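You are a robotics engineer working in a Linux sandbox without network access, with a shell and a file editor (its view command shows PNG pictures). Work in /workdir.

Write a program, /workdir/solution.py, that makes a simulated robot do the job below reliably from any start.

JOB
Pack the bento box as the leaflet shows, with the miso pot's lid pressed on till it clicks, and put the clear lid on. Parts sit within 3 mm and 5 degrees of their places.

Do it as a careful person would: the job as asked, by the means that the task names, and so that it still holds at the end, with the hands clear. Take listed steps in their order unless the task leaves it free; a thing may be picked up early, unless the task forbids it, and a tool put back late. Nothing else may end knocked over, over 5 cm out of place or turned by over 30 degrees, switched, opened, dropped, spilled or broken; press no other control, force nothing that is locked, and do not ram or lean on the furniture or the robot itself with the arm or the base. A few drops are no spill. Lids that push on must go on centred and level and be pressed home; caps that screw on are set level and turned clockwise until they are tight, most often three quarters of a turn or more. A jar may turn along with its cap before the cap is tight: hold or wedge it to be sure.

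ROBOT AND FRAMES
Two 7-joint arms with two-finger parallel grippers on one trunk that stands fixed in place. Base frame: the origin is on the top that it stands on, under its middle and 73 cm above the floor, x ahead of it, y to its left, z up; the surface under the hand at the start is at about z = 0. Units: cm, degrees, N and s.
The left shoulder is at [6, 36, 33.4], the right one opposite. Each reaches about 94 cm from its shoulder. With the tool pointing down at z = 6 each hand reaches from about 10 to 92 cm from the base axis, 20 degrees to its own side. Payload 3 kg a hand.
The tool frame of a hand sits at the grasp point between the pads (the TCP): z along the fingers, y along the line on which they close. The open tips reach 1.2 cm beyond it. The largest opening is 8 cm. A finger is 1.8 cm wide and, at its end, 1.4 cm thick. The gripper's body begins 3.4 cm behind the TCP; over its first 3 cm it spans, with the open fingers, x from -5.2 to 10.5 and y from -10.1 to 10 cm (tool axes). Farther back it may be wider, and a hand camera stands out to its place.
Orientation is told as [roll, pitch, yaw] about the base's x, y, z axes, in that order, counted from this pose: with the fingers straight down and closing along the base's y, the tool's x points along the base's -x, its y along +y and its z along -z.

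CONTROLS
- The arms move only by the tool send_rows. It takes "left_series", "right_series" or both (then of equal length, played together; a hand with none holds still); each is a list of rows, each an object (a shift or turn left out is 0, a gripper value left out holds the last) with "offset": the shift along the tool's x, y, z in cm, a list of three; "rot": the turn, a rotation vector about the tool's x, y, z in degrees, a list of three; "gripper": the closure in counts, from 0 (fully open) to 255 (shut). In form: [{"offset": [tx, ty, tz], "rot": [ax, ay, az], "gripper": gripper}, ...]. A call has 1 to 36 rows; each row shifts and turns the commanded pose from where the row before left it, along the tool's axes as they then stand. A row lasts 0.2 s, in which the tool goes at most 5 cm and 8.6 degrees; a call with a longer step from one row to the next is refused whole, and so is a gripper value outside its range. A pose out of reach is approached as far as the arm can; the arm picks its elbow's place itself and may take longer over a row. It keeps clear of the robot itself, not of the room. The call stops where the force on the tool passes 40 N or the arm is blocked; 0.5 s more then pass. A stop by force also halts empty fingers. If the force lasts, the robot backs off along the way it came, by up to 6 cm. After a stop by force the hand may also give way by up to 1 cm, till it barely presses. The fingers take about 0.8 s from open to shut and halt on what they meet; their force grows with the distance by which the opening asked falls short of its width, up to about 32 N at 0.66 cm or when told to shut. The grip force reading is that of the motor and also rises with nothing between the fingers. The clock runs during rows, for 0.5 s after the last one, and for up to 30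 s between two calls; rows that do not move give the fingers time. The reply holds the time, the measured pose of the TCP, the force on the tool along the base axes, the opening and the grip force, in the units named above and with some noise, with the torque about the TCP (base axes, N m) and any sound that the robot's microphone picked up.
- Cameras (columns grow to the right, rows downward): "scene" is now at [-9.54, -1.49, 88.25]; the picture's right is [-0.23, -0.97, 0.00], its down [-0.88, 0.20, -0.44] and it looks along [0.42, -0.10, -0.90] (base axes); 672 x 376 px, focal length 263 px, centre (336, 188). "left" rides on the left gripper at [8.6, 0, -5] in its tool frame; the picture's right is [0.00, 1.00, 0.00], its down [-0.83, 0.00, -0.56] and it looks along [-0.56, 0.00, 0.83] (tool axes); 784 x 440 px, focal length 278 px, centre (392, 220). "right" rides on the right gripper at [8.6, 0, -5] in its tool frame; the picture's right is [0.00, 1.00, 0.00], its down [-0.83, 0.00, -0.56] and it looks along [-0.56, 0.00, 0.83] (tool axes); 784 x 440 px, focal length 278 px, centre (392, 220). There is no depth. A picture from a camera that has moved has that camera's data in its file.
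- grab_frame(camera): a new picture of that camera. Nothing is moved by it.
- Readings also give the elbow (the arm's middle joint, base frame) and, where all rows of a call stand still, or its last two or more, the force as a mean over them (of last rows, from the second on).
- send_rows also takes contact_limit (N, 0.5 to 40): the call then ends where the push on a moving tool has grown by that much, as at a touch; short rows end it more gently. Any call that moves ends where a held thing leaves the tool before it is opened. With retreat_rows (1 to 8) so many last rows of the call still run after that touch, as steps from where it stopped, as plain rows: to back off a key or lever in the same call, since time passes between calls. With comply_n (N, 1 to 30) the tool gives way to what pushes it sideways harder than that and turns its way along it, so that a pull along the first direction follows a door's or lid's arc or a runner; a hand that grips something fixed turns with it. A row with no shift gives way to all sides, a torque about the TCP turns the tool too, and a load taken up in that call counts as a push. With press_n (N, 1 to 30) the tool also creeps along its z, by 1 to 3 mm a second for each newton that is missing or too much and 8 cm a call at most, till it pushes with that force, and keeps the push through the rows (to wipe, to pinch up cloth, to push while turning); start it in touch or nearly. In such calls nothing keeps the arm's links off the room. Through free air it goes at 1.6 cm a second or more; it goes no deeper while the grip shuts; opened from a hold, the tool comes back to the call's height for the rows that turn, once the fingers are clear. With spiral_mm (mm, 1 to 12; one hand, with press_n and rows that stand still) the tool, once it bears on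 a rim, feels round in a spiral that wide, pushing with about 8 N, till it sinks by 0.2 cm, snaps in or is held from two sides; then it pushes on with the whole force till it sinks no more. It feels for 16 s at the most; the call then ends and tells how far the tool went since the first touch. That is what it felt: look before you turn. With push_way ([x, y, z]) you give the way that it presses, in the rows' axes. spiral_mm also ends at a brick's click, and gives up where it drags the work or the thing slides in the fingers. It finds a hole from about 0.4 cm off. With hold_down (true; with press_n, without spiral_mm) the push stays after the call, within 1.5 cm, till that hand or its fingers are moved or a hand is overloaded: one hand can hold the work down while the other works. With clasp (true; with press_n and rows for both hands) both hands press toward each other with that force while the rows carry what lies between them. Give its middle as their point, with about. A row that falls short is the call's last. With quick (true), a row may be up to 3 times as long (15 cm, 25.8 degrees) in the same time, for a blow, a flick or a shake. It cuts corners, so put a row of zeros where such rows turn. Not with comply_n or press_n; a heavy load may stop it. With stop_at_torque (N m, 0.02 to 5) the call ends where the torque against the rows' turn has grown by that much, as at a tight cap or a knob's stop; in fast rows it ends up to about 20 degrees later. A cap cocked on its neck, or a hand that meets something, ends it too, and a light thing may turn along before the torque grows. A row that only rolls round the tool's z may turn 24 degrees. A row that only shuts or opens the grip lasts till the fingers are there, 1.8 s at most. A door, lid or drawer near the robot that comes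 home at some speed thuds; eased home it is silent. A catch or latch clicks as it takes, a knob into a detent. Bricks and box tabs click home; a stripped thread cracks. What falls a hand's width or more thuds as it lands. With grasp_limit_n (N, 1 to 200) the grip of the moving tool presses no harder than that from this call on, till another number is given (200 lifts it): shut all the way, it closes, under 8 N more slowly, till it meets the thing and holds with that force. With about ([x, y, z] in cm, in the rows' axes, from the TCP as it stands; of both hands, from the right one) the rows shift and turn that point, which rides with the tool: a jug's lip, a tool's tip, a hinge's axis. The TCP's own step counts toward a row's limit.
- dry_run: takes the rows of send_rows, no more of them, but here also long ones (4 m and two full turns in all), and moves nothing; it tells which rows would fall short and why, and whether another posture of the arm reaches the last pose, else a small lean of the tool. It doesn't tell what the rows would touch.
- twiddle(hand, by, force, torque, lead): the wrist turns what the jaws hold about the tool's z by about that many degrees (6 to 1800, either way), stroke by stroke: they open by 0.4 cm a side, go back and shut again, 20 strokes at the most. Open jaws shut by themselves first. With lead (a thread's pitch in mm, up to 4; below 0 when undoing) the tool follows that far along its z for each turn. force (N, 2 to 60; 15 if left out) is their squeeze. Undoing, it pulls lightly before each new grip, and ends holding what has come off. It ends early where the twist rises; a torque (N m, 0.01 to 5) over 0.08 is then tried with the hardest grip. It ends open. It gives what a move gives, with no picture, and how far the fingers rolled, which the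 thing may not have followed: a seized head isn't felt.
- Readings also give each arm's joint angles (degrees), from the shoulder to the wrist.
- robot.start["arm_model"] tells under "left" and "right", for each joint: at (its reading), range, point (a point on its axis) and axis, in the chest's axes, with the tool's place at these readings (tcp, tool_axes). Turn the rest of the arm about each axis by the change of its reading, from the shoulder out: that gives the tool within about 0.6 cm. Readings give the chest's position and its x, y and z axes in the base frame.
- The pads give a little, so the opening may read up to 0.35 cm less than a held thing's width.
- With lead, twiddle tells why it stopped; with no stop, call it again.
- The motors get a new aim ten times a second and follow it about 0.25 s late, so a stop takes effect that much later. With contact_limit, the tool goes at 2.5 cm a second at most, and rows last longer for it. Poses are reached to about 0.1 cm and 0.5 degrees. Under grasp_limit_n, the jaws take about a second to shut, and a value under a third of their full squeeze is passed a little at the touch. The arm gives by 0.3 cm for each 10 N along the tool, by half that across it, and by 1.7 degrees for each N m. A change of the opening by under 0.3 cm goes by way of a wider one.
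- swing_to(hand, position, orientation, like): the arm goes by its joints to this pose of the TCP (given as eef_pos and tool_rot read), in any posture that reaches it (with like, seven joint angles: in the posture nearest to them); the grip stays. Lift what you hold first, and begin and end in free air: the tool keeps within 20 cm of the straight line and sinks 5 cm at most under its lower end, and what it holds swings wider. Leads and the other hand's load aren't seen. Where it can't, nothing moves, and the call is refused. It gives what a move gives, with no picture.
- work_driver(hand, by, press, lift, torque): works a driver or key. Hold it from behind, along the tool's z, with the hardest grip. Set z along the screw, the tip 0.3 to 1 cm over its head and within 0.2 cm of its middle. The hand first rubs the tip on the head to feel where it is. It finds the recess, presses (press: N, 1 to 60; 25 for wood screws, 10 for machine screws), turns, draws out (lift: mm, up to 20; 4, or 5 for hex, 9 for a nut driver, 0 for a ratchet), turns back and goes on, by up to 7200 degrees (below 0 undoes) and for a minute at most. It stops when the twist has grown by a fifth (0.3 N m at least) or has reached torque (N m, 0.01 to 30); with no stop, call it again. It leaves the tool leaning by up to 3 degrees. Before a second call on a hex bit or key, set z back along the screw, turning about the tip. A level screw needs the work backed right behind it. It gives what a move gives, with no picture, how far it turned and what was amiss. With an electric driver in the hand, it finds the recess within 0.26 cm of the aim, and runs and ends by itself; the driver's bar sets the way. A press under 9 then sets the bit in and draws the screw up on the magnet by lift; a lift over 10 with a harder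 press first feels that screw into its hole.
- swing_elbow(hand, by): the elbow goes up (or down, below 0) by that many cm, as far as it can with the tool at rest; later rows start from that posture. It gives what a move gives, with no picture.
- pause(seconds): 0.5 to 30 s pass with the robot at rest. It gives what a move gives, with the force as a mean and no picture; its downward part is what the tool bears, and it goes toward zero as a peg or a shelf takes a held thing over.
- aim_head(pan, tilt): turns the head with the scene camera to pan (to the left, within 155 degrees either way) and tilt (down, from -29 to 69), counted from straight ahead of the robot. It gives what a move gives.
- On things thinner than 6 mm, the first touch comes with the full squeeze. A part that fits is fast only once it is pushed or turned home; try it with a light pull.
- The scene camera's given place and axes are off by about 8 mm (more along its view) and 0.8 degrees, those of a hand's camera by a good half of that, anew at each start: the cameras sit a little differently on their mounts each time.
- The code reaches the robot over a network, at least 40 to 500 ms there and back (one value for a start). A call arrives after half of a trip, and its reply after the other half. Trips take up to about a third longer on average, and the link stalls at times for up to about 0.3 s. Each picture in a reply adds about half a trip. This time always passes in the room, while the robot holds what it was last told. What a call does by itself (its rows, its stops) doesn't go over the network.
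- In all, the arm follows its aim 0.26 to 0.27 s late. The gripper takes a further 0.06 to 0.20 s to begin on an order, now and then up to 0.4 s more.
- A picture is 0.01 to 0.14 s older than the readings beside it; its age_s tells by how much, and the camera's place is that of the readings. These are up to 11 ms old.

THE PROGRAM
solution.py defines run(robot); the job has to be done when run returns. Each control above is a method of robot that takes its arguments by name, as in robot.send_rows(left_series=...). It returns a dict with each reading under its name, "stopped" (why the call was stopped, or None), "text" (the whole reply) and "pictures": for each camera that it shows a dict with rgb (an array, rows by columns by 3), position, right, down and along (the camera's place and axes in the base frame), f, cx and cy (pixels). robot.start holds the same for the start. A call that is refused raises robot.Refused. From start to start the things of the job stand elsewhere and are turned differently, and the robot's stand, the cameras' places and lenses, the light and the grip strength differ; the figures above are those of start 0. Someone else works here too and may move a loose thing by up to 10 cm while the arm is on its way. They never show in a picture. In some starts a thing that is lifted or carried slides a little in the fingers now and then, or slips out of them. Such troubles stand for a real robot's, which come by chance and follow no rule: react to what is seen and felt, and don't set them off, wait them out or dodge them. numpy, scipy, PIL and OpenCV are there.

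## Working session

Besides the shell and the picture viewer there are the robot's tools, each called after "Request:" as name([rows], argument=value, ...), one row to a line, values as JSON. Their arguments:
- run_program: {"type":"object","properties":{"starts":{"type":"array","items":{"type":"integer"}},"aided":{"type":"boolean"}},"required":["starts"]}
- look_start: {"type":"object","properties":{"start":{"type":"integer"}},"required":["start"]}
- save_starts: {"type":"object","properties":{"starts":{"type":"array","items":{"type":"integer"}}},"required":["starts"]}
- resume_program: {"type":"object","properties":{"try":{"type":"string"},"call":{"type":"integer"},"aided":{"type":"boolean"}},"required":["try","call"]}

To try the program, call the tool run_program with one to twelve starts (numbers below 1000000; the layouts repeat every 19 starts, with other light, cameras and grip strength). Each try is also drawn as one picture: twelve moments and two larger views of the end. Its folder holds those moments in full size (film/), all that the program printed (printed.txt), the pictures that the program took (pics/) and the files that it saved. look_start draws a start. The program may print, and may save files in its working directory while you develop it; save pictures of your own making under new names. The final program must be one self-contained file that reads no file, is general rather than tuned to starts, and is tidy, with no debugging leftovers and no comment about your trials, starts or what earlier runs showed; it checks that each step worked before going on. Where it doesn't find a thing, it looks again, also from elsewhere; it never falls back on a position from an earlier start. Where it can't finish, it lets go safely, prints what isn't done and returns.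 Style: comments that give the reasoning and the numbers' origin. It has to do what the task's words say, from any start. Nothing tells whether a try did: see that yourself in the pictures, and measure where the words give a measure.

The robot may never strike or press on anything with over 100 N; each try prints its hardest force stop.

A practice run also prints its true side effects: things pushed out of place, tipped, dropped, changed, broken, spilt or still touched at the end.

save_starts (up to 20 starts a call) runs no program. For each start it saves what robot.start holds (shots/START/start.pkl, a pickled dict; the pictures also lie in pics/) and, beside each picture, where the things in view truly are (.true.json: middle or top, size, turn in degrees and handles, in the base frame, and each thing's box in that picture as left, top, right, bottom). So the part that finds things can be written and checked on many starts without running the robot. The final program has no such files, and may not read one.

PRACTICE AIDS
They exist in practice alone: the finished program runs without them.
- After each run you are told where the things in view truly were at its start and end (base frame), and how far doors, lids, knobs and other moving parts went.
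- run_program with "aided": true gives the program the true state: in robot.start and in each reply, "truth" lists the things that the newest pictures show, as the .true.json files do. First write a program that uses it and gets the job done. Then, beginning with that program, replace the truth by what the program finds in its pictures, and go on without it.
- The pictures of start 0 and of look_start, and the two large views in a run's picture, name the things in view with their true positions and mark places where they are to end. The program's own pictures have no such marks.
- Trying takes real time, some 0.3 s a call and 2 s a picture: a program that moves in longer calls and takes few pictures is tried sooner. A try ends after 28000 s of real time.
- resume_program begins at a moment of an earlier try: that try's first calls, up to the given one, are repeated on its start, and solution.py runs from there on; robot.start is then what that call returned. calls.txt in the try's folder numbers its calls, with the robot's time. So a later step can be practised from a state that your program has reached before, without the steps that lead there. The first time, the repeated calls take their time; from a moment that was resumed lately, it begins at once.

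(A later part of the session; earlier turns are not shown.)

```bash
cd /workdir; ls; wc -l src/*.py; cat build.sh; cat src/00_head.py
```

```text
build.sh
dev
pics
runs
shots
solution.py
src
src_v1
start0
tools
view
  116 src/00_head.py
  244 src/10_arm.py
   27 src/20_truth.py
  419 src/20_vision.py
   47 src/25_dev.py
  744 src/30_job.py
 1597 total
#!/bin/bash
cd /workdir
if [ "$1" = final ]; then cat src/00_head.py src/10_arm.py src/20_vision.py src/30_job.py | grep -v '# DEV$' > solution.py
else cat src/00_head.py src/10_arm.py src/20_vision.py src/25_dev.py src/30_job.py $1 > solution.py; fi
(cd /tmp && python3 -c "import runpy;runpy.run_path('/workdir/solution.py')"); python3 -m pyflakes solution.py 2>/dev/null | head
"""Packs the bento box as its leaflet shows. Units: cm, degrees, N."""
from collections import namedtuple
from dataclasses import dataclass
from itertools import product

import cv2
import numpy as np
from scipy.ndimage import gaussian_filter1d, minimum_filter1d
from scipy.optimize import least_squares
from scipy.spatial.transform import Rotation

# A thing's pose is [x, y, height of its foot, yaw]; a tool's pose is
# [x, y, z, yaw, pitch], the pitch being a lean about the line on which it closes.


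@dataclass(frozen=True)
class Part:
    name: str
    size: tuple          # along its own x, y and z; the fingers close along y
    period: int          # turn after which it is the same again; 0 for a round thing
    bite: float = 0.0    # how far the finger tips go down past its top
    force: float = 8.0   # squeeze: food is soft, the cups are thin
    drop: float = 0.0    # height from which it is let go in the box


@dataclass(eq=False)
class Thing:
    part: Part
    pose: np.ndarray
    place: np.ndarray = None   # in the box's frame, once it has been packed


# The fingers flare out 1.7 cm above their tips and would wedge against the box's
# wall, so the long pieces are held by their top 0.8 cm and let go a little above
# the floor. A ball is held just above its middle, so that the tips stay over its cup's rim.
BOX = Part('bento box', (24.4, 18.4, 4.8), 180)
LONG_DIVIDER = Part('long divider', (23.4, 0.4, 3.8), 180, 1.7, 200)
SHORT_DIVIDER = Part('short divider', (17.4, 0.4, 3.8), 180, 1.7, 200)
RICE = Part('rice roll', (3.0, 5.0, 3.0), 180, 0.9, 8, 0.15)
OMELETTE = Part('omelette slice', (3.2, 4.8, 2.4), 180, 0.75, 8, 0.35)
GREEN_CUP = Part('green side cup', (4.75, 4.75, 2.1), 0, 0.6, 5, 0.4)
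ORANGE_CUP = Part('orange side cup', (4.75, 4.75, 2.1), 0, 0.6, 5, 0.4)
MEATBALL = Part('meatball', (3.1, 3.1, 2.8), 0, 1.1, 6, 0.1)
TOMATO = Part('cherry tomato', (2.9, 2.9, 2.6), 0, 0.95, 6, 0.15)
SUSHI = Part('sushi roll', (3.1, 3.1, 2.6), 360, 1.6, 6, 0.05)
POT = Part('miso pot', (2.8, 2.8, 2.6), 0, 1.6, 8, 0.05)
POT_LID = Part('pot lid', (3.1, 3.1, 1.1), 0, 0.8, 15)
CLEAR_LID = Part('bento lid', (25.4, 19.4, 3.3), 180, 1.3, 200)

FLOOR = 0.5        # the box's floor above the table
RIM = 4.8          # and its rim
RACK = 1.0         # the dividers' foot in their rack
BOARD = 0.8        # the chopping board's top above the table
CUP_FLOOR = 0.4    # a cup's floor above its foot

# The leaflet's steps in their order, each with its place as measured on the
# leaflet's plan: from the box's middle to the right, away from the reader, up, turn.
LEAFLET = [
    (LONG_DIVIDER, (0, 0, FLOOR, 0)),
    (SHORT_DIVIDER, (0, 0, FLOOR, 90)),
    (RICE, (-9.6, 4.5, FLOOR, 0)),
    (RICE, (-6.0, 4.5, FLOOR, 0)),
    (RICE, (-2.4, 4.5, FLOOR, 0)),
    (OMELETTE, (-8.3, -4.5, FLOOR, 0)),
    (OMELETTE, (-3.7, -4.5, FLOOR, 0)),
    (ORANGE_CUP, (8.7, 4.5, FLOOR, 0)),
    (GREEN_CUP, (3.3, 4.5, FLOOR, 0)),
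    (MEATBALL, (8.7, 4.5, FLOOR + CUP_FLOOR, 0)),
    (TOMATO, (3.3, 4.5, FLOOR + CUP_FLOOR, 0)),
    (SUSHI, (2.4, -4.5, FLOOR, 0)),
    (SUSHI, (6.0, -4.5, FLOOR, 0)),
    (POT, (9.6, -4.5, FLOOR, 0)),
    (POT_LID, (9.6, -4.5, FLOOR + 2.0, 0)),
    (CLEAR_LID, (0, 0, 3.9, 0)),
]


class Trouble(Exception):
    """A step that could not be done."""


def wrap(angle, period=360):
    return (angle + period / 2) % period - period / 2


def heading(yaw):
    return np.array([np.cos(np.radians(yaw)), np.sin(np.radians(yaw))])


def bearing(vector):
    return np.degrees(np.arctan2(vector[1], vector[0]))


def apart(a, b):
    """Distance between two places, seen from above."""
    return float(np.hypot(a[0] - b[0], a[1] - b[1]))


def placed(pose, points):
    """Points of a thing's own frame, in the base frame."""
    c, s = heading(pose[3])
    return np.asarray(points, float) @ np.array([[c, s, 0], [-s, c, 0], [0, 0, 1]]) + pose[:3]


def compose(pose, inner):
    """The pose of what sits at `inner` in the frame of a thing at `pose`."""
    return np.append(placed(pose, inner[:3]), pose[3] + inner[3])


def relative(pose, other):
    """The pose `other` in the frame of a thing at `pose`."""
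    c, s = heading(pose[3])
    x, y, z = other[:3] - pose[:3]
    return np.array([c * x + s * y, c * y - s * x, z, other[3] - pose[3]])
```

```bash
cd /workdir; cat src/10_arm.py
```

```text
# ------------------------------------------------------------------ the arms

SHOULDERS = {'left': np.array([6.0, 36.0, 33.4]), 'right': np.array([6.0, -36.0, 33.4])}
CAMERA_MOUNT = np.array([8.6, 0.0, -5.0])
CAMERA_DOWN = 34     # the pitch at which a hand's camera looks straight down
TIP = 1.2            # the finger tips beyond the TCP
FARTHEST = 66.0      # x that the wrist's top may reach: the wall behind the leaflet is at 75
TRAVEL = 8.5         # TCP height at which the finger tips clear the box's rim by 2.5 cm


def tool_axes(yaw, pitch, roll=0.0):
    turn = Rotation.from_euler('xyz', [roll, pitch, yaw], degrees=True)
    return turn.as_matrix() @ np.diag([-1.0, 1.0, -1.0])


def tool_for_camera(x, y, z, yaw, pitch):
    """The tool's pose that puts its camera at x, y, z."""
    return np.r_[np.array([x, y, z]) - tool_axes(yaw, pitch) @ CAMERA_MOUNT, yaw, pitch]


def overreach(tool):
    """How far the wrist, whose top is 31 behind the TCP, comes too near the back wall."""
    return max(tool[0] - 31 * tool_axes(*tool[3:])[0, 2] - FARTHEST, 0)


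def raised(tool, z):
    return np.r_[tool[:2], z, tool[3:]]


def hand_blocks(opening):
    """The hand as blocks (lowest and highest corner) in the tool's frame, for y >= 0.

    The first three are the body, the electronics and the camera; the others make
    a finger, which is 1.4 thick and from 1.9 above its tip flares by 0.7 for each cm.
    """
    blocks = [[[-2.7, -1, -12], [2.7, 10.1, -3.4]],
              [[-5.7, -1, -12], [-2.7, 3.5, -5.2]],
              [[2.7, -1, -12], [11.0, 2.4, -5.7]]]
    for flare in (0, 0.15, 0.3, 0.45, 0.6, 0.75, 0.9, 1.2):
        lowest = TIP - (1.85 + flare / 0.7 if flare else 0)
        blocks.append([[-0.9, opening / 2, -3.4], [0.9, opening / 2 + 1.38 + flare, lowest]])
    return np.array(blocks)


class Arm:
    """One arm. Rows are steps from the commanded pose, so that pose is tracked here."""

    def __init__(self, robot, side):
        self.robot, self.side = robot, side
        self.sign = 1 if side == 'right' else -1
        self.shoulder = SHOULDERS[side]
        self.other_shoulder = SHOULDERS['left' if side == 'right' else 'right']
        self.aim = np.zeros(5)
        self.holding = False
        self.clicks = 0
        self._read(robot.start)
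        self._adopt()

    def _read(self, reply):
        def reading(name):
            return reply[f'{self.side}_{name}']
        roll, pitch, yaw = reading('tool_rot')
        self.at = np.r_[reading('eef_pos'), self.aim[3] + wrap(yaw - self.aim[3]), pitch]
        self.axes = tool_axes(yaw, pitch, roll)
        self.opening = reading('opening')
        self.joints = reading('joint angles')
        text = reply.get('text', '')
        self.text = text  # DEV
        self.force = np.array(reply.get(f'{self.side}_mean force', reading('wrist_force')))  # DEV
        self.torque = np.array(reading('torque'))  # DEV
        self.clicks += any(line.startswith('heard') and ('snap' in line or 'click' in line)
                           for line in text.splitlines())
        if 'left the tool' in text or self.opening < 0.15:
            self.holding = False

    def _adopt(self):
        """After a stop, or a pose out of reach, the robot goes on from where it is."""
        self.aim, self.aim_axes = self.at.copy(), self.axes.copy()

    def _rows(self, way, step, turn):
        """Rows through the poses of `way`, each with the pose that it ends at."""
        rows, last, axes = [], self.aim, self.aim_axes
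        for goal in way:
            start = last
            count = max(np.linalg.norm(goal[:3] - start[:3]) / step,
                        np.linalg.norm(goal[3:] - start[3:]) / turn, 1)
            for pose in np.linspace(start, goal, int(np.ceil(count)) + 1)[1:]:
                new_axes = tool_axes(*pose[3:])
                rot = Rotation.from_matrix(axes.T @ new_axes).as_rotvec(degrees=True)
                row = {'offset': (axes.T @ (pose[:3] - last[:3])).tolist(), 'rot': rot.tolist()}
                rows.append((row, pose))
                last, axes = pose, new_axes
        return rows

    def _send(self, rows, **options):
        reply = self.robot.send_rows(**{f'{self.side}_series': rows}, **options)
        self._read(reply)
        return reply['stopped']

    def move(self, *way, step=4.0, opening=None, **options):
        """Goes through the poses in straight lines. Tells whether it got to the last."""
        rows = self._rows([np.asarray(pose, float) for pose in way], step, turn=7.0)
        if opening is not None:
            rows[0][0]['gripper'] = self._counts(opening)
        for first in range(0, len(rows), 36):
            batch = rows[first:first + 36]
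            self.aim = batch[-1][1]
            self.aim_axes = tool_axes(*self.aim[3:])
            stopped = self._send([row for row, _ in batch], **options)
            if (stopped or np.linalg.norm(self.at[:3] - self.aim[:3]) > 0.6
                    or np.abs(self.at[3:] - self.aim[3:]).max() > 3):
                self._adopt()
                return False
        return True

    def feel_to(self, goal, limit=3.0, step=0.5):
        """Goes slowly to `goal`, unless it touches something with `limit` first."""
        return self.move(self.aim + goal - self.at, step=step, contact_limit=limit)

    def trim(self, goal, within=0.06):
        """Takes out what is read to be left of the way to `goal`. Tells whether it moved freely.

        The joints stick and slip by about 1 mm, so a full correction would overshoot.
        """
        for _ in range(5):
            error = goal - self.at
            if np.hypot(*error[:2]) < within and abs(error[2]) < 0.12 and abs(error[3]) < 5 * within:
                break
            if not self.move(self.aim + 0.65 * error, contact_limit=3):
                return False
        return True

    @staticmethod
    def _counts(opening):
        return int(round(255 * (1 - min(max(opening, 0), 8) / 8)))

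    def open_to(self, opening):
        self.holding = False
        if self._send([{'gripper': self._counts(opening)}]):
            self._adopt()

    def shut(self, force):
        if self._send([{'gripper': 255}], grasp_limit_n=force):
            self._adopt()

    def rest(self, seconds=0.5):
        self._read(self.robot.pause(seconds=seconds))

    def azimuth(self, place):
        return bearing(place[:2] - self.shoulder[:2])

    def yaw_for(self, place, yaw):
        """`yaw` plus the whole turns that the last joint needs (its range: -209 to 119)."""
        middle = self.azimuth(place) + self.sign * 45
        return middle + wrap(yaw - middle)

    def ease(self, tool):
        """How far (cm) a pose lies within what the arm reaches with its elbow up.

        From the arm's model: the wrist is 20.7 behind the TCP and 8.8 to the side
        of the tool's axis, and can be from 21.1 to 71.9 away from the shoulder.
        """
        along = tool_axes(*tool[3:])[:, 2]
        flange = tool[:3] - 20.7 * along - self.shoulder
        outward = np.append(flange[:2], 0)
        outward -= (outward @ along) * along
        wrist = np.linalg.norm(flange - 8.8 * outward / np.linalg.norm(outward))
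        twist = tool[3] - self.azimuth(tool) - self.sign * 45
        if overreach(tool) > 0.01:
            return -overreach(tool)
        return min(wrist - 21.3, 70.5 - wrist, (150 - abs(twist)) / 10)

    def can_follow(self, *way):
        """Asks the robot whether all of this way is in reach and clear of itself."""
        rows = [row for row, _ in self._rows(way, step=25.0, turn=60.0)]
        return 'fall short' not in self.robot.dry_run(**{f'{self.side}_series': rows})['text']

    def route(self, start, goal, height=TRAVEL):
        """A way from one pose to another: up, across and down.

        It bends round the arm's own shoulder, which the tool can't come near, and
        near the other arm's base it goes straight in and out, without turning.
        """
        height = max(height, min(start[2], goal[2]))
        ends = []
        for pose in (start, goal):
            above = raised(pose, max(height, pose[2]))
            away = above[:2] - self.other_shoulder[:2]
            gap = np.linalg.norm(away)
            clear = above.copy()
            clear[:2] += away / gap * max(23.0 - gap, 0)
            ends.append((above, clear))
        (rise, leave), (arrive, come) = ends
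        count = int(apart(leave, come) / 12) + 2
        across = np.linspace(leave, come, count)
        nearest = min(apart(leave, self.shoulder), apart(come, self.shoulder), 40)
        for pose in across:
            pose[:2] += heading(self.azimuth(pose)) * max(nearest - apart(pose, self.shoulder), 0)
        way, last = [], start
        for pose in [rise, *across, arrive, goal]:
            if np.abs(pose - last).max() > 0.02:
                way.append(pose)
                last = pose
        return way or [goal]

    def travel(self, goal, **options):
        return self.move(*self.route(self.aim, np.asarray(goal, float)), **options)

    def lift_elbow(self):
        """Near its shoulder the arm lets its elbow sink outward, where it could meet a wall.

        This brings it back into the upright plane through shoulder and hand; the two
        links are 32.66 and 39.28 long. The hand has to be empty.
        """
        if abs(self.joints[2]) < 40:
            return
        self.move(raised(self.aim, max(self.aim[2], 16)))
        radius = max(apart(self.aim, self.shoulder), 36)
        azimuth = self.azimuth(self.aim)
        pose = np.r_[self.shoulder[:2] + radius * heading(azimuth), 22, self.aim[3], 0]
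        out, up = radius - 8.8, pose[2] - 12.7
        span = min(np.hypot(out, up), 70)
        elbow = 206.8 - np.degrees(np.arccos((32.66**2 + 39.28**2 - span**2) / (2 * 32.66 * 39.28)))
        upper = bearing([up, out]) - 14.6 - np.degrees(
            np.arccos((32.66**2 + span**2 - 39.28**2) / (2 * 32.66 * span)))
        like = [self.sign * azimuth, upper, 0, elbow, 0, 180 - upper - elbow,
                self.sign * (azimuth - pose[3])]
        try:
            self._read(self.robot.swing_to(hand=self.side, position=pose[:3].tolist(),
                                           orientation=[0, 0, float(wrap(pose[3]))],
                                           like=[float(angle) for angle in like]))
        except self.robot.Refused:
            return
        self.aim, self.aim_axes = pose, tool_axes(*pose[3:])
        if np.abs(self.at - pose).max() > 1:
            self._adopt()

    def park(self):
        """Waits high above its own side of the table, out of the other arm's way."""
        spot = np.array([46, -37, 44, 0, 0] if self.side == 'right' else [42, 46, 42, 0, 0], float)
        if np.abs(self.aim - spot).max() > 1:
            self.move(raised(self.aim, max(self.aim[2] + 4, 16)), spot)
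```

```bash
cd /workdir; cat src/20_vision.py
```

```text
# ------------------------------------------------------------------ seeing

# Pictures are balanced so that the lit table has this colour, which makes rice white.
TABLE_COLOUR = np.array([0.89, 1.0, 0.95], np.float32)

# Colours as soft ranges (from none, to full, to full, to none) of hue, saturation, value.
ANY = (-999, -998, 998, 999)
PAINTS = {
    'dark': (ANY, ANY, (-2, -1, 0.32, 0.50)),
    'pitch': (ANY, ANY, (-2, -1, 0.13, 0.22)),
    'nori': (ANY, (-2, -1, 0.22, 0.31), (-2, -1, 0.38, 0.55)),
    'grey': (ANY, (-2, -1, 0.045, 0.08), (0.36, 0.52, 9, 10)),
    'blush': ((-55, -35, 45, 70), (-2, -1, 0.14, 0.22), (0.36, 0.52, 9, 10)),
    'red': ((-28, -14, 9, 16), (0.26, 0.42, 2, 3), (0.06, 0.14, 9, 10)),
    'sheen': ((-40, -25, 8, 16), (0.06, 0.12, 2, 3), (0.85, 1.05, 9, 10)),
    'scarlet': ((0, 4, 14, 20), (0.45, 0.60, 2, 3), (0.10, 0.22, 9, 10)),
    'brown': ((4, 11, 27, 33), (0.16, 0.28, 0.68, 0.80), (0.04, 0.10, 0.80, 1.0)),
    'orange': ((15, 21, 33, 38), (0.42, 0.62, 2, 3), (0.10, 0.22, 9, 10)),
    'yellow': ((30, 36, 52, 62), (0.26, 0.40, 2, 3), (0.15, 0.30, 9, 10)),
    'green': ((60, 78, 125, 140), (0.20, 0.34, 2, 3), (0.05, 0.12, 9, 10)),
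    'blue': ((200, 208, 232, 245), (0.46, 0.58, 2, 3), (0.10, 0.20, 9, 10)),
    'board': ((192, 200, 214, 222), (0.22, 0.30, 0.44, 0.52), (0.20, 0.32, 9, 10)),
    'table': ((70, 95, 165, 185), (0.04, 0.07, 0.16, 0.22), (0.35, 0.48, 9, 10)),
}
# White things turn pinkish in the light that the box's red floor throws back.
MIXTURES = {'white': ('grey', 'blush'), 'black': ('nori', 'pitch'), 'rice': ('white', 'black'),
            'lacquer': ('red', 'sheen')}


class View:
    """A hand camera's picture with its place in the room."""

    def __init__(self, picture, mount, opening, holding=False):
        self.raw = cv2.GaussianBlur(picture['rgb'].astype(np.float32), (0, 0), 0.7) + 1
        self.focal = picture['f']
        self.middle = np.array([picture['cx'], picture['cy']]) - 0.5   # as pixel indices
        self.given = (np.array(picture['position'], float),
                      np.array([picture[k] for k in ('right', 'down', 'along')], float))
        self.opening, self.holding = opening, holding
        self.rgb, self.hsv, self.paints = None, None, {}
        self.remount(mount)
        self.mask_fingers()

    def remount(self, mount):
        """`mount`: the camera's shift and turn from where it is said to be, in its own axes."""
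        position, axes = self.given
        self.position = position + mount[:3] @ axes
        self.axes = Rotation.from_rotvec(mount[3:], degrees=True).as_matrix().T @ axes

    def balance(self, table):
        self.rgb = self.raw * (TABLE_COLOUR / np.float32(table))
        self.hsv = cv2.cvtColor(self.rgb, cv2.COLOR_RGB2HSV)
        self.hsv[..., 0] = (self.hsv[..., 0] + 60) % 360 - 60

    def project(self, points):
        seen = (points - self.position) @ self.axes.T
        pixels = self.middle + self.focal * seen[..., :2] / np.maximum(seen[..., 2:], 0.5)
        return np.clip(pixels, -9000, 9000)

    def mask_fingers(self):
        """Sets `clear`, which is 1 where the fingers and their load don't hide the room."""
        lean = np.radians(CAMERA_DOWN)
        in_tool = np.array([[0, 1, 0], [-np.cos(lean), 0, -np.sin(lean)],
                            [-np.sin(lean), 0, np.cos(lean)]])
        tool = self.given[1].T @ in_tool
        tcp = self.given[0] - tool @ CAMERA_MOUNT
        clear = np.ones(self.raw.shape[:2], np.float32)
        # Each finger as two convex pieces, given by their sections (inner y, outer y, z).
        pieces = [[[x, side * (self.opening / 2 + y), z] for *ys, z in piece for y in ys for x in (-1, 1)]
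                  for piece in (((0, 1.4, TIP), (0, 1.4, -0.6)), ((0, 1.4, -0.6), (1.5, 4.0, -4.5)))
                  for side in (-1, 1)]
        if self.holding:
            pieces.append(list(product((-1.7, 1.7), (-self.opening / 2, self.opening / 2), (-0.5, 3.3))))
        for corners in pieces:
            hull = cv2.convexHull(self.project(np.array(corners) @ tool.T + tcp).astype(np.int32))
            cv2.fillConvexPoly(clear, hull, 0)
        self.clear = cv2.erode(clear, np.ones((7, 7)), borderValue=0)

    def paint(self, name):
        """How much each pixel is of this colour, from 0 to 1."""
        if name not in self.paints:
            if name in MIXTURES:
                share = np.minimum(sum(self.paint(part) for part in MIXTURES[name]), 1)
            else:
                share = 1
                for k, (a, b, c, d) in enumerate(PAINTS[name]):
                    value = self.hsv[..., k]
                    share = share * np.clip(np.minimum((value - a) / (b - a), (d - value) / (d - c)), 0, 1)
            self.paints[name] = share
        return self.paints[name]

    @staticmethod
    def sample(image, pixels):
        pixels = pixels.astype(np.float32)
        return cv2.remap(image, pixels[..., 0], pixels[..., 1], cv2.INTER_LINEAR)

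    def from_above(self, image, xs, ys, z):
        """The picture as a map of the level z; rows follow x and columns y."""
        grid = np.stack(np.meshgrid(xs, ys, [z], indexing='ij'), -1)[:, :, 0]
        return self.sample(image, self.project(grid))


def ring(a, b, z, corner=None):
    """Points round a rectangle with rounded corners (a circle if none is given), at height z."""
    corner = a / 2 if corner is None else corner
    directions = heading(np.arange(3.75, 360, 7.5)).T
    points = np.sign(directions) * [a / 2 - corner, b / 2 - corner] + corner * directions
    if a > 10:
        # A long side may pass behind the camera; it needs points on its visible part.
        points = np.vstack(np.linspace(points, np.roll(points, 1, 0), 10, endpoint=False))
    return np.c_[points, np.full(len(points), z)]


def turned(*profile):
    """Points on a round body, from (diameter, height) pairs."""
    return np.vstack([ring(width, width, z) for width, z in profile])


def ball(width, height):
    angles = np.radians(np.arange(-84, 90, 12))
    return turned(*zip(width * np.cos(angles), height / 2 * (1 + np.sin(angles))))


def slab(a, b, corner, low, high):
    return np.vstack([ring(a, b, low, corner), ring(a, b, high, corner)])


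def loaf(*profile):
    """Points on a rice roll, from the (width, y) of its rounded square sections."""
    sections = [ring(width, width, y, 0.75) for width, y in profile]
    return np.vstack(sections)[:, [0, 2, 1]] + [0, 0, 1.5]


def rounded(a, b, corner, low, high):
    """The band from `low` to `high` outside (below 0: inside) a rounded rectangle's edge."""
    def inside(x, y):
        dx, dy = np.abs(x) - a / 2 + corner, np.abs(y) - b / 2 + corner
        beyond = np.hypot(np.maximum(dx, 0), np.maximum(dy, 0)) + np.minimum(np.maximum(dx, dy), 0) - corner
        return (beyond >= low) & (beyond <= high)
    return inside


def disc(low, high):
    return rounded(0, 0, 0, low, high)


def blob(paint, z, a, b=None, corner=None):
    """The patches of a thing of one colour that stands free."""
    shape = (a, b or a, corner or a / 2)
    return [(paint, 1, z, rounded(*shape, -9, -0.15)), (paint, -0.8, z, rounded(*shape, 0.5, 1.1))]


def divider_look(length):
    """Its sides mirror the table, so it is known by its top edge alone."""
    return Look([('lacquer', 1, 3.8, rounded(length, 0.36, 0, -9, 0)),
                 ('lacquer', -0.5, 3.8, lambda x, y: (abs(abs(x) - length / 2 - 1.5) < 1) & (abs(y) < 0.4)),
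                 ('lacquer', -0.5, 3.4, lambda x, y: (abs(x) < length / 2) & (abs(abs(y) - 1.8) < 0.3))],
                [('lacquer', ring(length, 0.4, 3.8, 0.01))])


# How each thing looks, as measured in close pictures. `patches` (colour, weight, height,
# region seen from above) find it roughly; `bodies` (colour, points of a convex body)
# give the outlines that are then fitted to the picture's edges. `plain` is the share of
# these outlines that shows, where bodies hide each other or the thing is lumpy.
Look = namedtuple('Look', 'patches bodies plain', defaults=[1.0])
LOOKS = {
    BOX: Look([('dark', 0.8, 4.8, rounded(24.4, 18.4, 0.8, -0.7, -0.1)),
               ('dark', -0.7, 4.0, rounded(24.4, 18.4, 0.8, 0.8, 1.6)),
               ('red', 0.4, 0.5, rounded(24.4, 18.4, 0.8, -9, -2))],
              [('dark', np.vstack([ring(23.8, 17.8, 0, 0.8), ring(24.42, 18.42, 4.55, 0.8),
                                   ring(24.3, 18.3, 4.68, 0.8)]))]),
    CLEAR_LID: Look([('dark', 0.7, 1.0, rounded(25.4, 19.4, 0, -0.45, 0)),
                     ('dark', 0.4, 3.0, rounded(6, 1.2, 0, -9, -0.1)),
                     ('dark', -0.7, 1.0, rounded(25.4, 19.4, 0, -2.4, -1.4)),
                     ('dark', -0.4, 1.0, rounded(25.4, 19.4, 0, 0.8, 1.4))],
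                    [('dark', slab(25.35, 19.33, 0.01, 0, 1.27))]),
    LONG_DIVIDER: divider_look(23.4),
    SHORT_DIVIDER: divider_look(17.4),
    RICE: Look([('black', 0.5, 2.4, rounded(2.4, 1.7, 0, -9, 0)),
                ('white', 0.5, 2.4, lambda x, y: (abs(x) < 1.1) & (abs(y - 1.7) < 0.5)),
                ('white', 0.5, 2.4, lambda x, y: (abs(x) < 1.1) & (abs(y + 1.7) < 0.5)),
                ('white', -0.5, 2.4, rounded(2.4, 1.7, 0, -9, 0)),
                ('rice', -0.4, 1.8, lambda x, y: (abs(x) < 1.5) & (abs(abs(y) - 3.3) < 0.4))],
               [('white', loaf((2.1, -2.36), (2.82, -2.06), (2.82, -1.0))),
                ('white', loaf((2.1, 2.36), (2.82, 2.06), (2.82, 1.0))),
                ('black', loaf((2.88, -0.98), (2.88, 0.98)))], 0.7),
    OMELETTE: Look(blob('yellow', 1.5, 3.2, 4.8, 1.2), [('yellow', slab(3.11, 4.7, 1.17, 0.04, 2.32))]),
    SUSHI: Look([('white', 1.1, 2.6, disc(0.7, 1.3)), ('white', -0.9, 2.6, disc(1.7, 2.1)),
                 ('white', -0.2, 2.6, disc(0, 0.4)), ('brown', -0.6, 2.6, disc(0.6, 1.0))],
                [('white', turned((2.92, 2.53))), ('rice', turned((3.03, 0.04), (3.03, 2.5)))]),
    POT: Look([('brown', 0.6, 2.6, disc(0, 0.9)), ('white', 0.5, 2.6, disc(1.1, 1.4)),
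               ('brown', -0.8, 2.6, disc(1.3, 1.8))],
              [('brown', turned((2.0, 2.58)))]),
    POT_LID: Look(blob('blue', 0.7, 3.1), [('blue', turned((3.06, 0), (3.06, 1.0)))]),
    GREEN_CUP: Look(blob('green', 1.5, 4.5), [('green', turned((3.9, 0), (4.7, 2.0)))]),
    ORANGE_CUP: Look(blob('orange', 1.5, 4.5), [('orange', turned((3.9, 0), (4.7, 2.0)))]),
    TOMATO: Look(blob('scarlet', 1.3, 2.9), [('scarlet', ball(2.82, 2.55))]),
    MEATBALL: Look(blob('brown', 1.4, 2.9), [('brown', ball(2.95, 2.7))], 0.75),
}


def likeness(view, part, pose):
    """How well the colours at a pose agree with the part's patches: about 1 at best."""
    reach = max(part.size[:2]) / 2 + 2.6
    x, y = np.mgrid[-reach:reach:0.17, -reach:reach:0.17]
    score = 0.0
    for paint, weight, z, inside in LOOKS[part].patches:
        within = inside(x, y)
        pixels = view.project(placed(pose, np.c_[x[within], y[within], np.full(within.sum(), z)]))
        seen = view.sample(view.clear, pixels[None])
        score += weight * (view.sample(view.paint(paint), pixels[None]) * seen).sum() / max(seen.sum(), 0.3 * seen.size)
    return score


def matches(view, part, middle, radius, foot):
    """Rough poses of `part` within `radius` of a place, the likeliest first."""
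    large = part.size[0] > 10
    cell = 0.3 if large else 0.2
    half = int((np.hypot(*part.size[:2]) / 2 + 2.2) / cell)
    steps = np.arange(-int(radius / cell) - half, int(radius / cell) + half + 1) * cell
    dx, dy = np.mgrid[-half:half + 1, -half:half + 1] * cell
    patches = LOOKS[part].patches
    maps = [view.from_above(view.paint(paint) * view.clear, middle[0] + steps, middle[1] + steps, foot + z)
            for paint, _, z, _ in patches]
    best = np.full((len(steps), len(steps)), -9.0, np.float32)
    best_yaw = np.zeros_like(best)
    for yaw in np.arange(-180, 0, 3 if large else 10) if part.period == 180 else [-90]:
        c, s = heading(yaw)
        score = 0
        for image, (_, weight, _, inside) in zip(maps, patches):
            kernel = inside(c * dx + s * dy, c * dy - s * dx).astype(np.float32)
            score = score + cv2.filter2D(image, -1, kernel * (weight / max(kernel.sum(), 1)))
        best_yaw[score > best] = yaw
        best = np.maximum(best, score)
    best[np.hypot(*np.meshgrid(steps, steps)) > radius] = -9
    found = []
    while len(found) < 8 and best.max() > 0.3:
        i, j = np.unravel_index(best.argmax(), best.shape)
        found.append(np.array([middle[0] + steps[i], middle[1] + steps[j], foot, best_yaw[i, j]]))
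        cv2.circle(best, (int(j), int(i)), int(2.2 / cell), -9, -1)
    return found


def outline(view, pose, body):
    """Points of a convex body along its outline, 3 pixels apart, with outward normals."""
    body = body[(placed(pose, body) - view.position) @ view.axes[2] > 2]
    if len(body) < 3:
        return np.zeros((0, 3)), np.zeros((0, 2))
    pixels = view.project(placed(pose, body))
    order = cv2.convexHull(pixels.astype(np.float32), returnPoints=False)[:, 0]
    order = np.append(order, order[0])
    sides = np.diff(pixels[order], axis=0)
    lengths = np.hypot(*sides.T) + 1e-9
    run = np.append(0, np.cumsum(lengths))
    stops = np.linspace(0, run[-1], int(max(run[-1] / 3, 24)), endpoint=False)
    k = np.searchsorted(run, stops, side='right') - 1
    share = ((stops - run[k]) / lengths[k])[:, None]
    points = body[order[k]] * (1 - share) + body[order[k + 1]] * share
    within = (np.abs(view.project(placed(pose, points)) - view.middle) < view.middle).all(1)
    return points[within], (sides[k] / lengths[k, None])[within, ::-1] * [1, -1]


# For each visible point of an outline: the point, the outline's normal and the picture's
# edge that was found along it. `visible` also lists the points that found none.
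Edges = namedtuple('Edges', 'view points normals pixels visible')


def find_edges(view, pose, bodies, reach):
    """Looks up to `reach` cm to both sides of the outlines for where their colour ends."""
    parts = [[np.zeros((0, n)) for n in (3, 2, 2, 3)]]
    for paint, body in bodies:
        points, normals = outline(view, pose, body)
        if not len(points):
            continue
        pixels = view.project(placed(pose, points))
        span = np.clip(reach * view.focal / np.linalg.norm(view.position - pose[:3]), 2.5, 30)
        offsets = np.arange(-np.ceil(span) - 2.5, np.ceil(span) + 2.6, 0.5)
        lines = pixels[:, None] + normals[:, None] * offsets[:, None]
        colours, share = view.sample(view.rgb, lines), view.sample(view.paint(paint), lines)
        visible = view.sample(view.clear, lines[:, len(offsets) // 2 - 4:][:, :9]).min(1) > 0.5
        if paint == 'dark':
            # Black lacquer has dashes of light along its edges, and its walls mirror the
            # table: take the darkest of neighbouring lines, and the upper edges alone.
            colours = minimum_filter1d(colours, 7, axis=0, mode='wrap')
            share = -minimum_filter1d(-share, 7, axis=0, mode='wrap')
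            visible &= points[:, 2] > 0.9 * body[:, 2].max()
        step = np.linalg.norm(colours[:, 2:] - colours[:, :-2], axis=2)[:, 3:-3]
        strength = step * np.clip(share[:, :-8] - share[:, 8:], 0, 1)
        offsets = offsets[4:-4]
        k = (strength * np.exp(-0.5 * (offsets / span) ** 2))[:, 1:-1].argmax(1) + 1
        rows = np.arange(len(k))
        good = (strength[rows, k] > 0.012) & (share[rows, k] - share[rows, k + 8] > 0.3)
        # The edge is the middle of the steepest stretch next to that place.
        near = np.abs(np.arange(len(offsets)) - k[:, None]) <= 3
        weights = np.maximum(step * near - 0.6 * (step * near).max(1, keepdims=True), 0) + 1e-12
        shift = weights @ offsets / weights.sum(1)
        keep = good & visible
        parts.append((points[keep], normals[keep], (pixels + normals * shift[:, None])[keep], points[visible]))
    return Edges(view, *map(np.vstack, zip(*parts)))


def misfit(edges, pose):
    """Pixels by which the outline at this pose misses each edge."""
    return ((edges.view.project(placed(pose, edges.points)) - edges.pixels) * edges.normals).sum(1)


def support(edges, pose, part):
    """The share of the visible outline that lies on an edge of the picture.

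    A frame's long sides still fit when it has slid along them, so there
    its sides and its ends are counted apart, and the worse of them tells.
    """
    close = edges.points[np.abs(misfit(edges, pose)) < 1.5]
    if part not in (BOX, CLEAR_LID):
        return min(len(close) / max(len(edges.visible), 1) / LOOKS[part].plain, 1)
    ends = [np.abs(points[:, 0]) - np.abs(points[:, 1]) > 3 for points in (close, edges.visible)]
    return min((ends[0] == end).sum() / max((ends[1] == end).sum(), 20) for end in (True, False))


def fit(view, part, pose, free=(0, 1, 3), reach=0.6):
    """Moves the `free` numbers of a pose till the outlines lie on the picture's edges.

    Gives the pose and its support.
    """
    pose, free = np.array(pose, float), list(free)
    for reach in (reach, reach * 0.6, min(reach * 0.35, 0.2), 0.15):
        edges = find_edges(view, pose, LOOKS[part].bodies, reach)
        if len(edges.points) < 10:
            return pose, 0.0

        def residuals(change):
            moved = pose.copy()
            moved[free] += change
            # The small pull keeps in place what the visible edges leave open.
            return np.append(misfit(edges, moved), 0.2 * change)
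        pose[free] += least_squares(residuals, np.zeros(len(free)), loss='cauchy',
                                    f_scale=0.5 + 3 * (reach - 0.15), max_nfev=12).x
    return pose, support(edges, pose, part)


def filling_turn(view, pose):
    """A sushi roll's yaw: the way from its green filling to its orange one. None if unseen."""
    steps = np.arange(-0.9, 0.91, 0.05)
    offsets = np.stack(np.meshgrid(steps, steps, indexing='ij'), -1)
    colour = view.from_above(view.rgb, pose[0] + steps, pose[1] + steps, pose[2] + 2.57)
    warmth = (colour[..., 0] - colour[..., 1]) / (colour.max() + 1e-6)
    middles = []
    for side in (-warmth, warmth):
        weight = np.maximum(side - side.max() / 2, 0)
        if not side.max() > 0.06:
            return None
        middles.append(np.tensordot(weight, offsets) / weight.sum())
    return bearing(middles[1] - middles[0])


def between_ends(view, part, pose):
    """A divider's pose slid to midway between its ends. None unless both are seen.

    Glare can pale an end too much for `fit`, but it stays redder than the table.
    """
    shifts, falls = np.arange(-3, 3.01, 0.02), []
    for end in (-1, 1):
        line = np.c_[end * part.size[0] / 2 + shifts, 0 * shifts, 0 * shifts + part.size[2]]
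        pixels = view.project(placed(pose, line))[None]
        red, green, _ = view.sample(view.rgb, pixels)[0].T + 1e-3
        fall = -end * gaussian_filter1d((red - green) / (red + green), 5, order=1)
        falls.append(np.maximum(fall, 0) * view.sample(view.clear, pixels)[0])
    both = np.sqrt(falls[0] * falls[1])
    return compose(pose, np.array([shifts[both.argmax()], 0, 0, 0])) if both.max() > 0.004 else None


def table_colour(view, known=None):
    """The lit table's colour in this picture: the commonest tint on the work area.

    Once a camera's tint is known, only the brightness is measured again.
    """
    colours = view.from_above(view.raw * view.clear[..., None],
                              np.arange(8, 56, 0.5), np.arange(-48, 48, 0.5), 0).reshape(-1, 3)
    colours = colours[colours.min(1) > 25]
    tints = np.log(colours[:, [0, 2]] / colours[:, [1]])
    if known is None:
        counts, reds, blues = np.histogram2d(*tints.T, bins=60, range=[[-0.6, 0.6]] * 2)
        i, j = np.unravel_index(cv2.GaussianBlur(counts, (0, 0), 1).argmax(), counts.shape)
        tint = np.array([reds[i], blues[j]]) + 0.01
    else:
        tint = np.log(known[[0, 2]] / known[1])
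    table = colours[np.hypot(*(tints - tint).T) < 0.04]
    if len(table) < 100:
        return known
    lit = np.median(table[table[:, 1] >= np.median(table[:, 1])], axis=0)
    return lit if known is None else known * lit[1] / known[1]


def calibrate(views, box):
    """The camera's true mount, from pictures of the box taken with the hand turned.

    Gives the mount, the box's pose and how well the worst picture agrees with both.
    """
    mount = np.zeros(6)
    poses = [fit(view, BOX, box, free=(0, 1, 2, 3), reach=1.5)[0] for view in views]
    for reach in (0.2, 0.2, 0.15):
        found = [find_edges(view, pose, LOOKS[BOX].bodies, reach) for view, pose in zip(views, poses)]

        def residuals(x):
            for view in views:
                view.remount(x[:6])
            return np.concatenate([misfit(edges, np.array([x[6], x[7], 0, x[8]])) for edges in found]
                                  + [0.5 * x[:6]])
        x = np.r_[mount, box[[0, 1, 3]]]
        for scale in (4, 0.5):
            x = least_squares(residuals, x, loss='cauchy', f_scale=scale, max_nfev=25).x
        residuals(x)
        mount, box = x[:6], np.array([x[6], x[7], 0, x[8]])
        poses = [box] * len(views)
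    for view in views:
        view.mask_fingers()
    return mount, box, min(support(edges, box, BOX) for edges in found)
```

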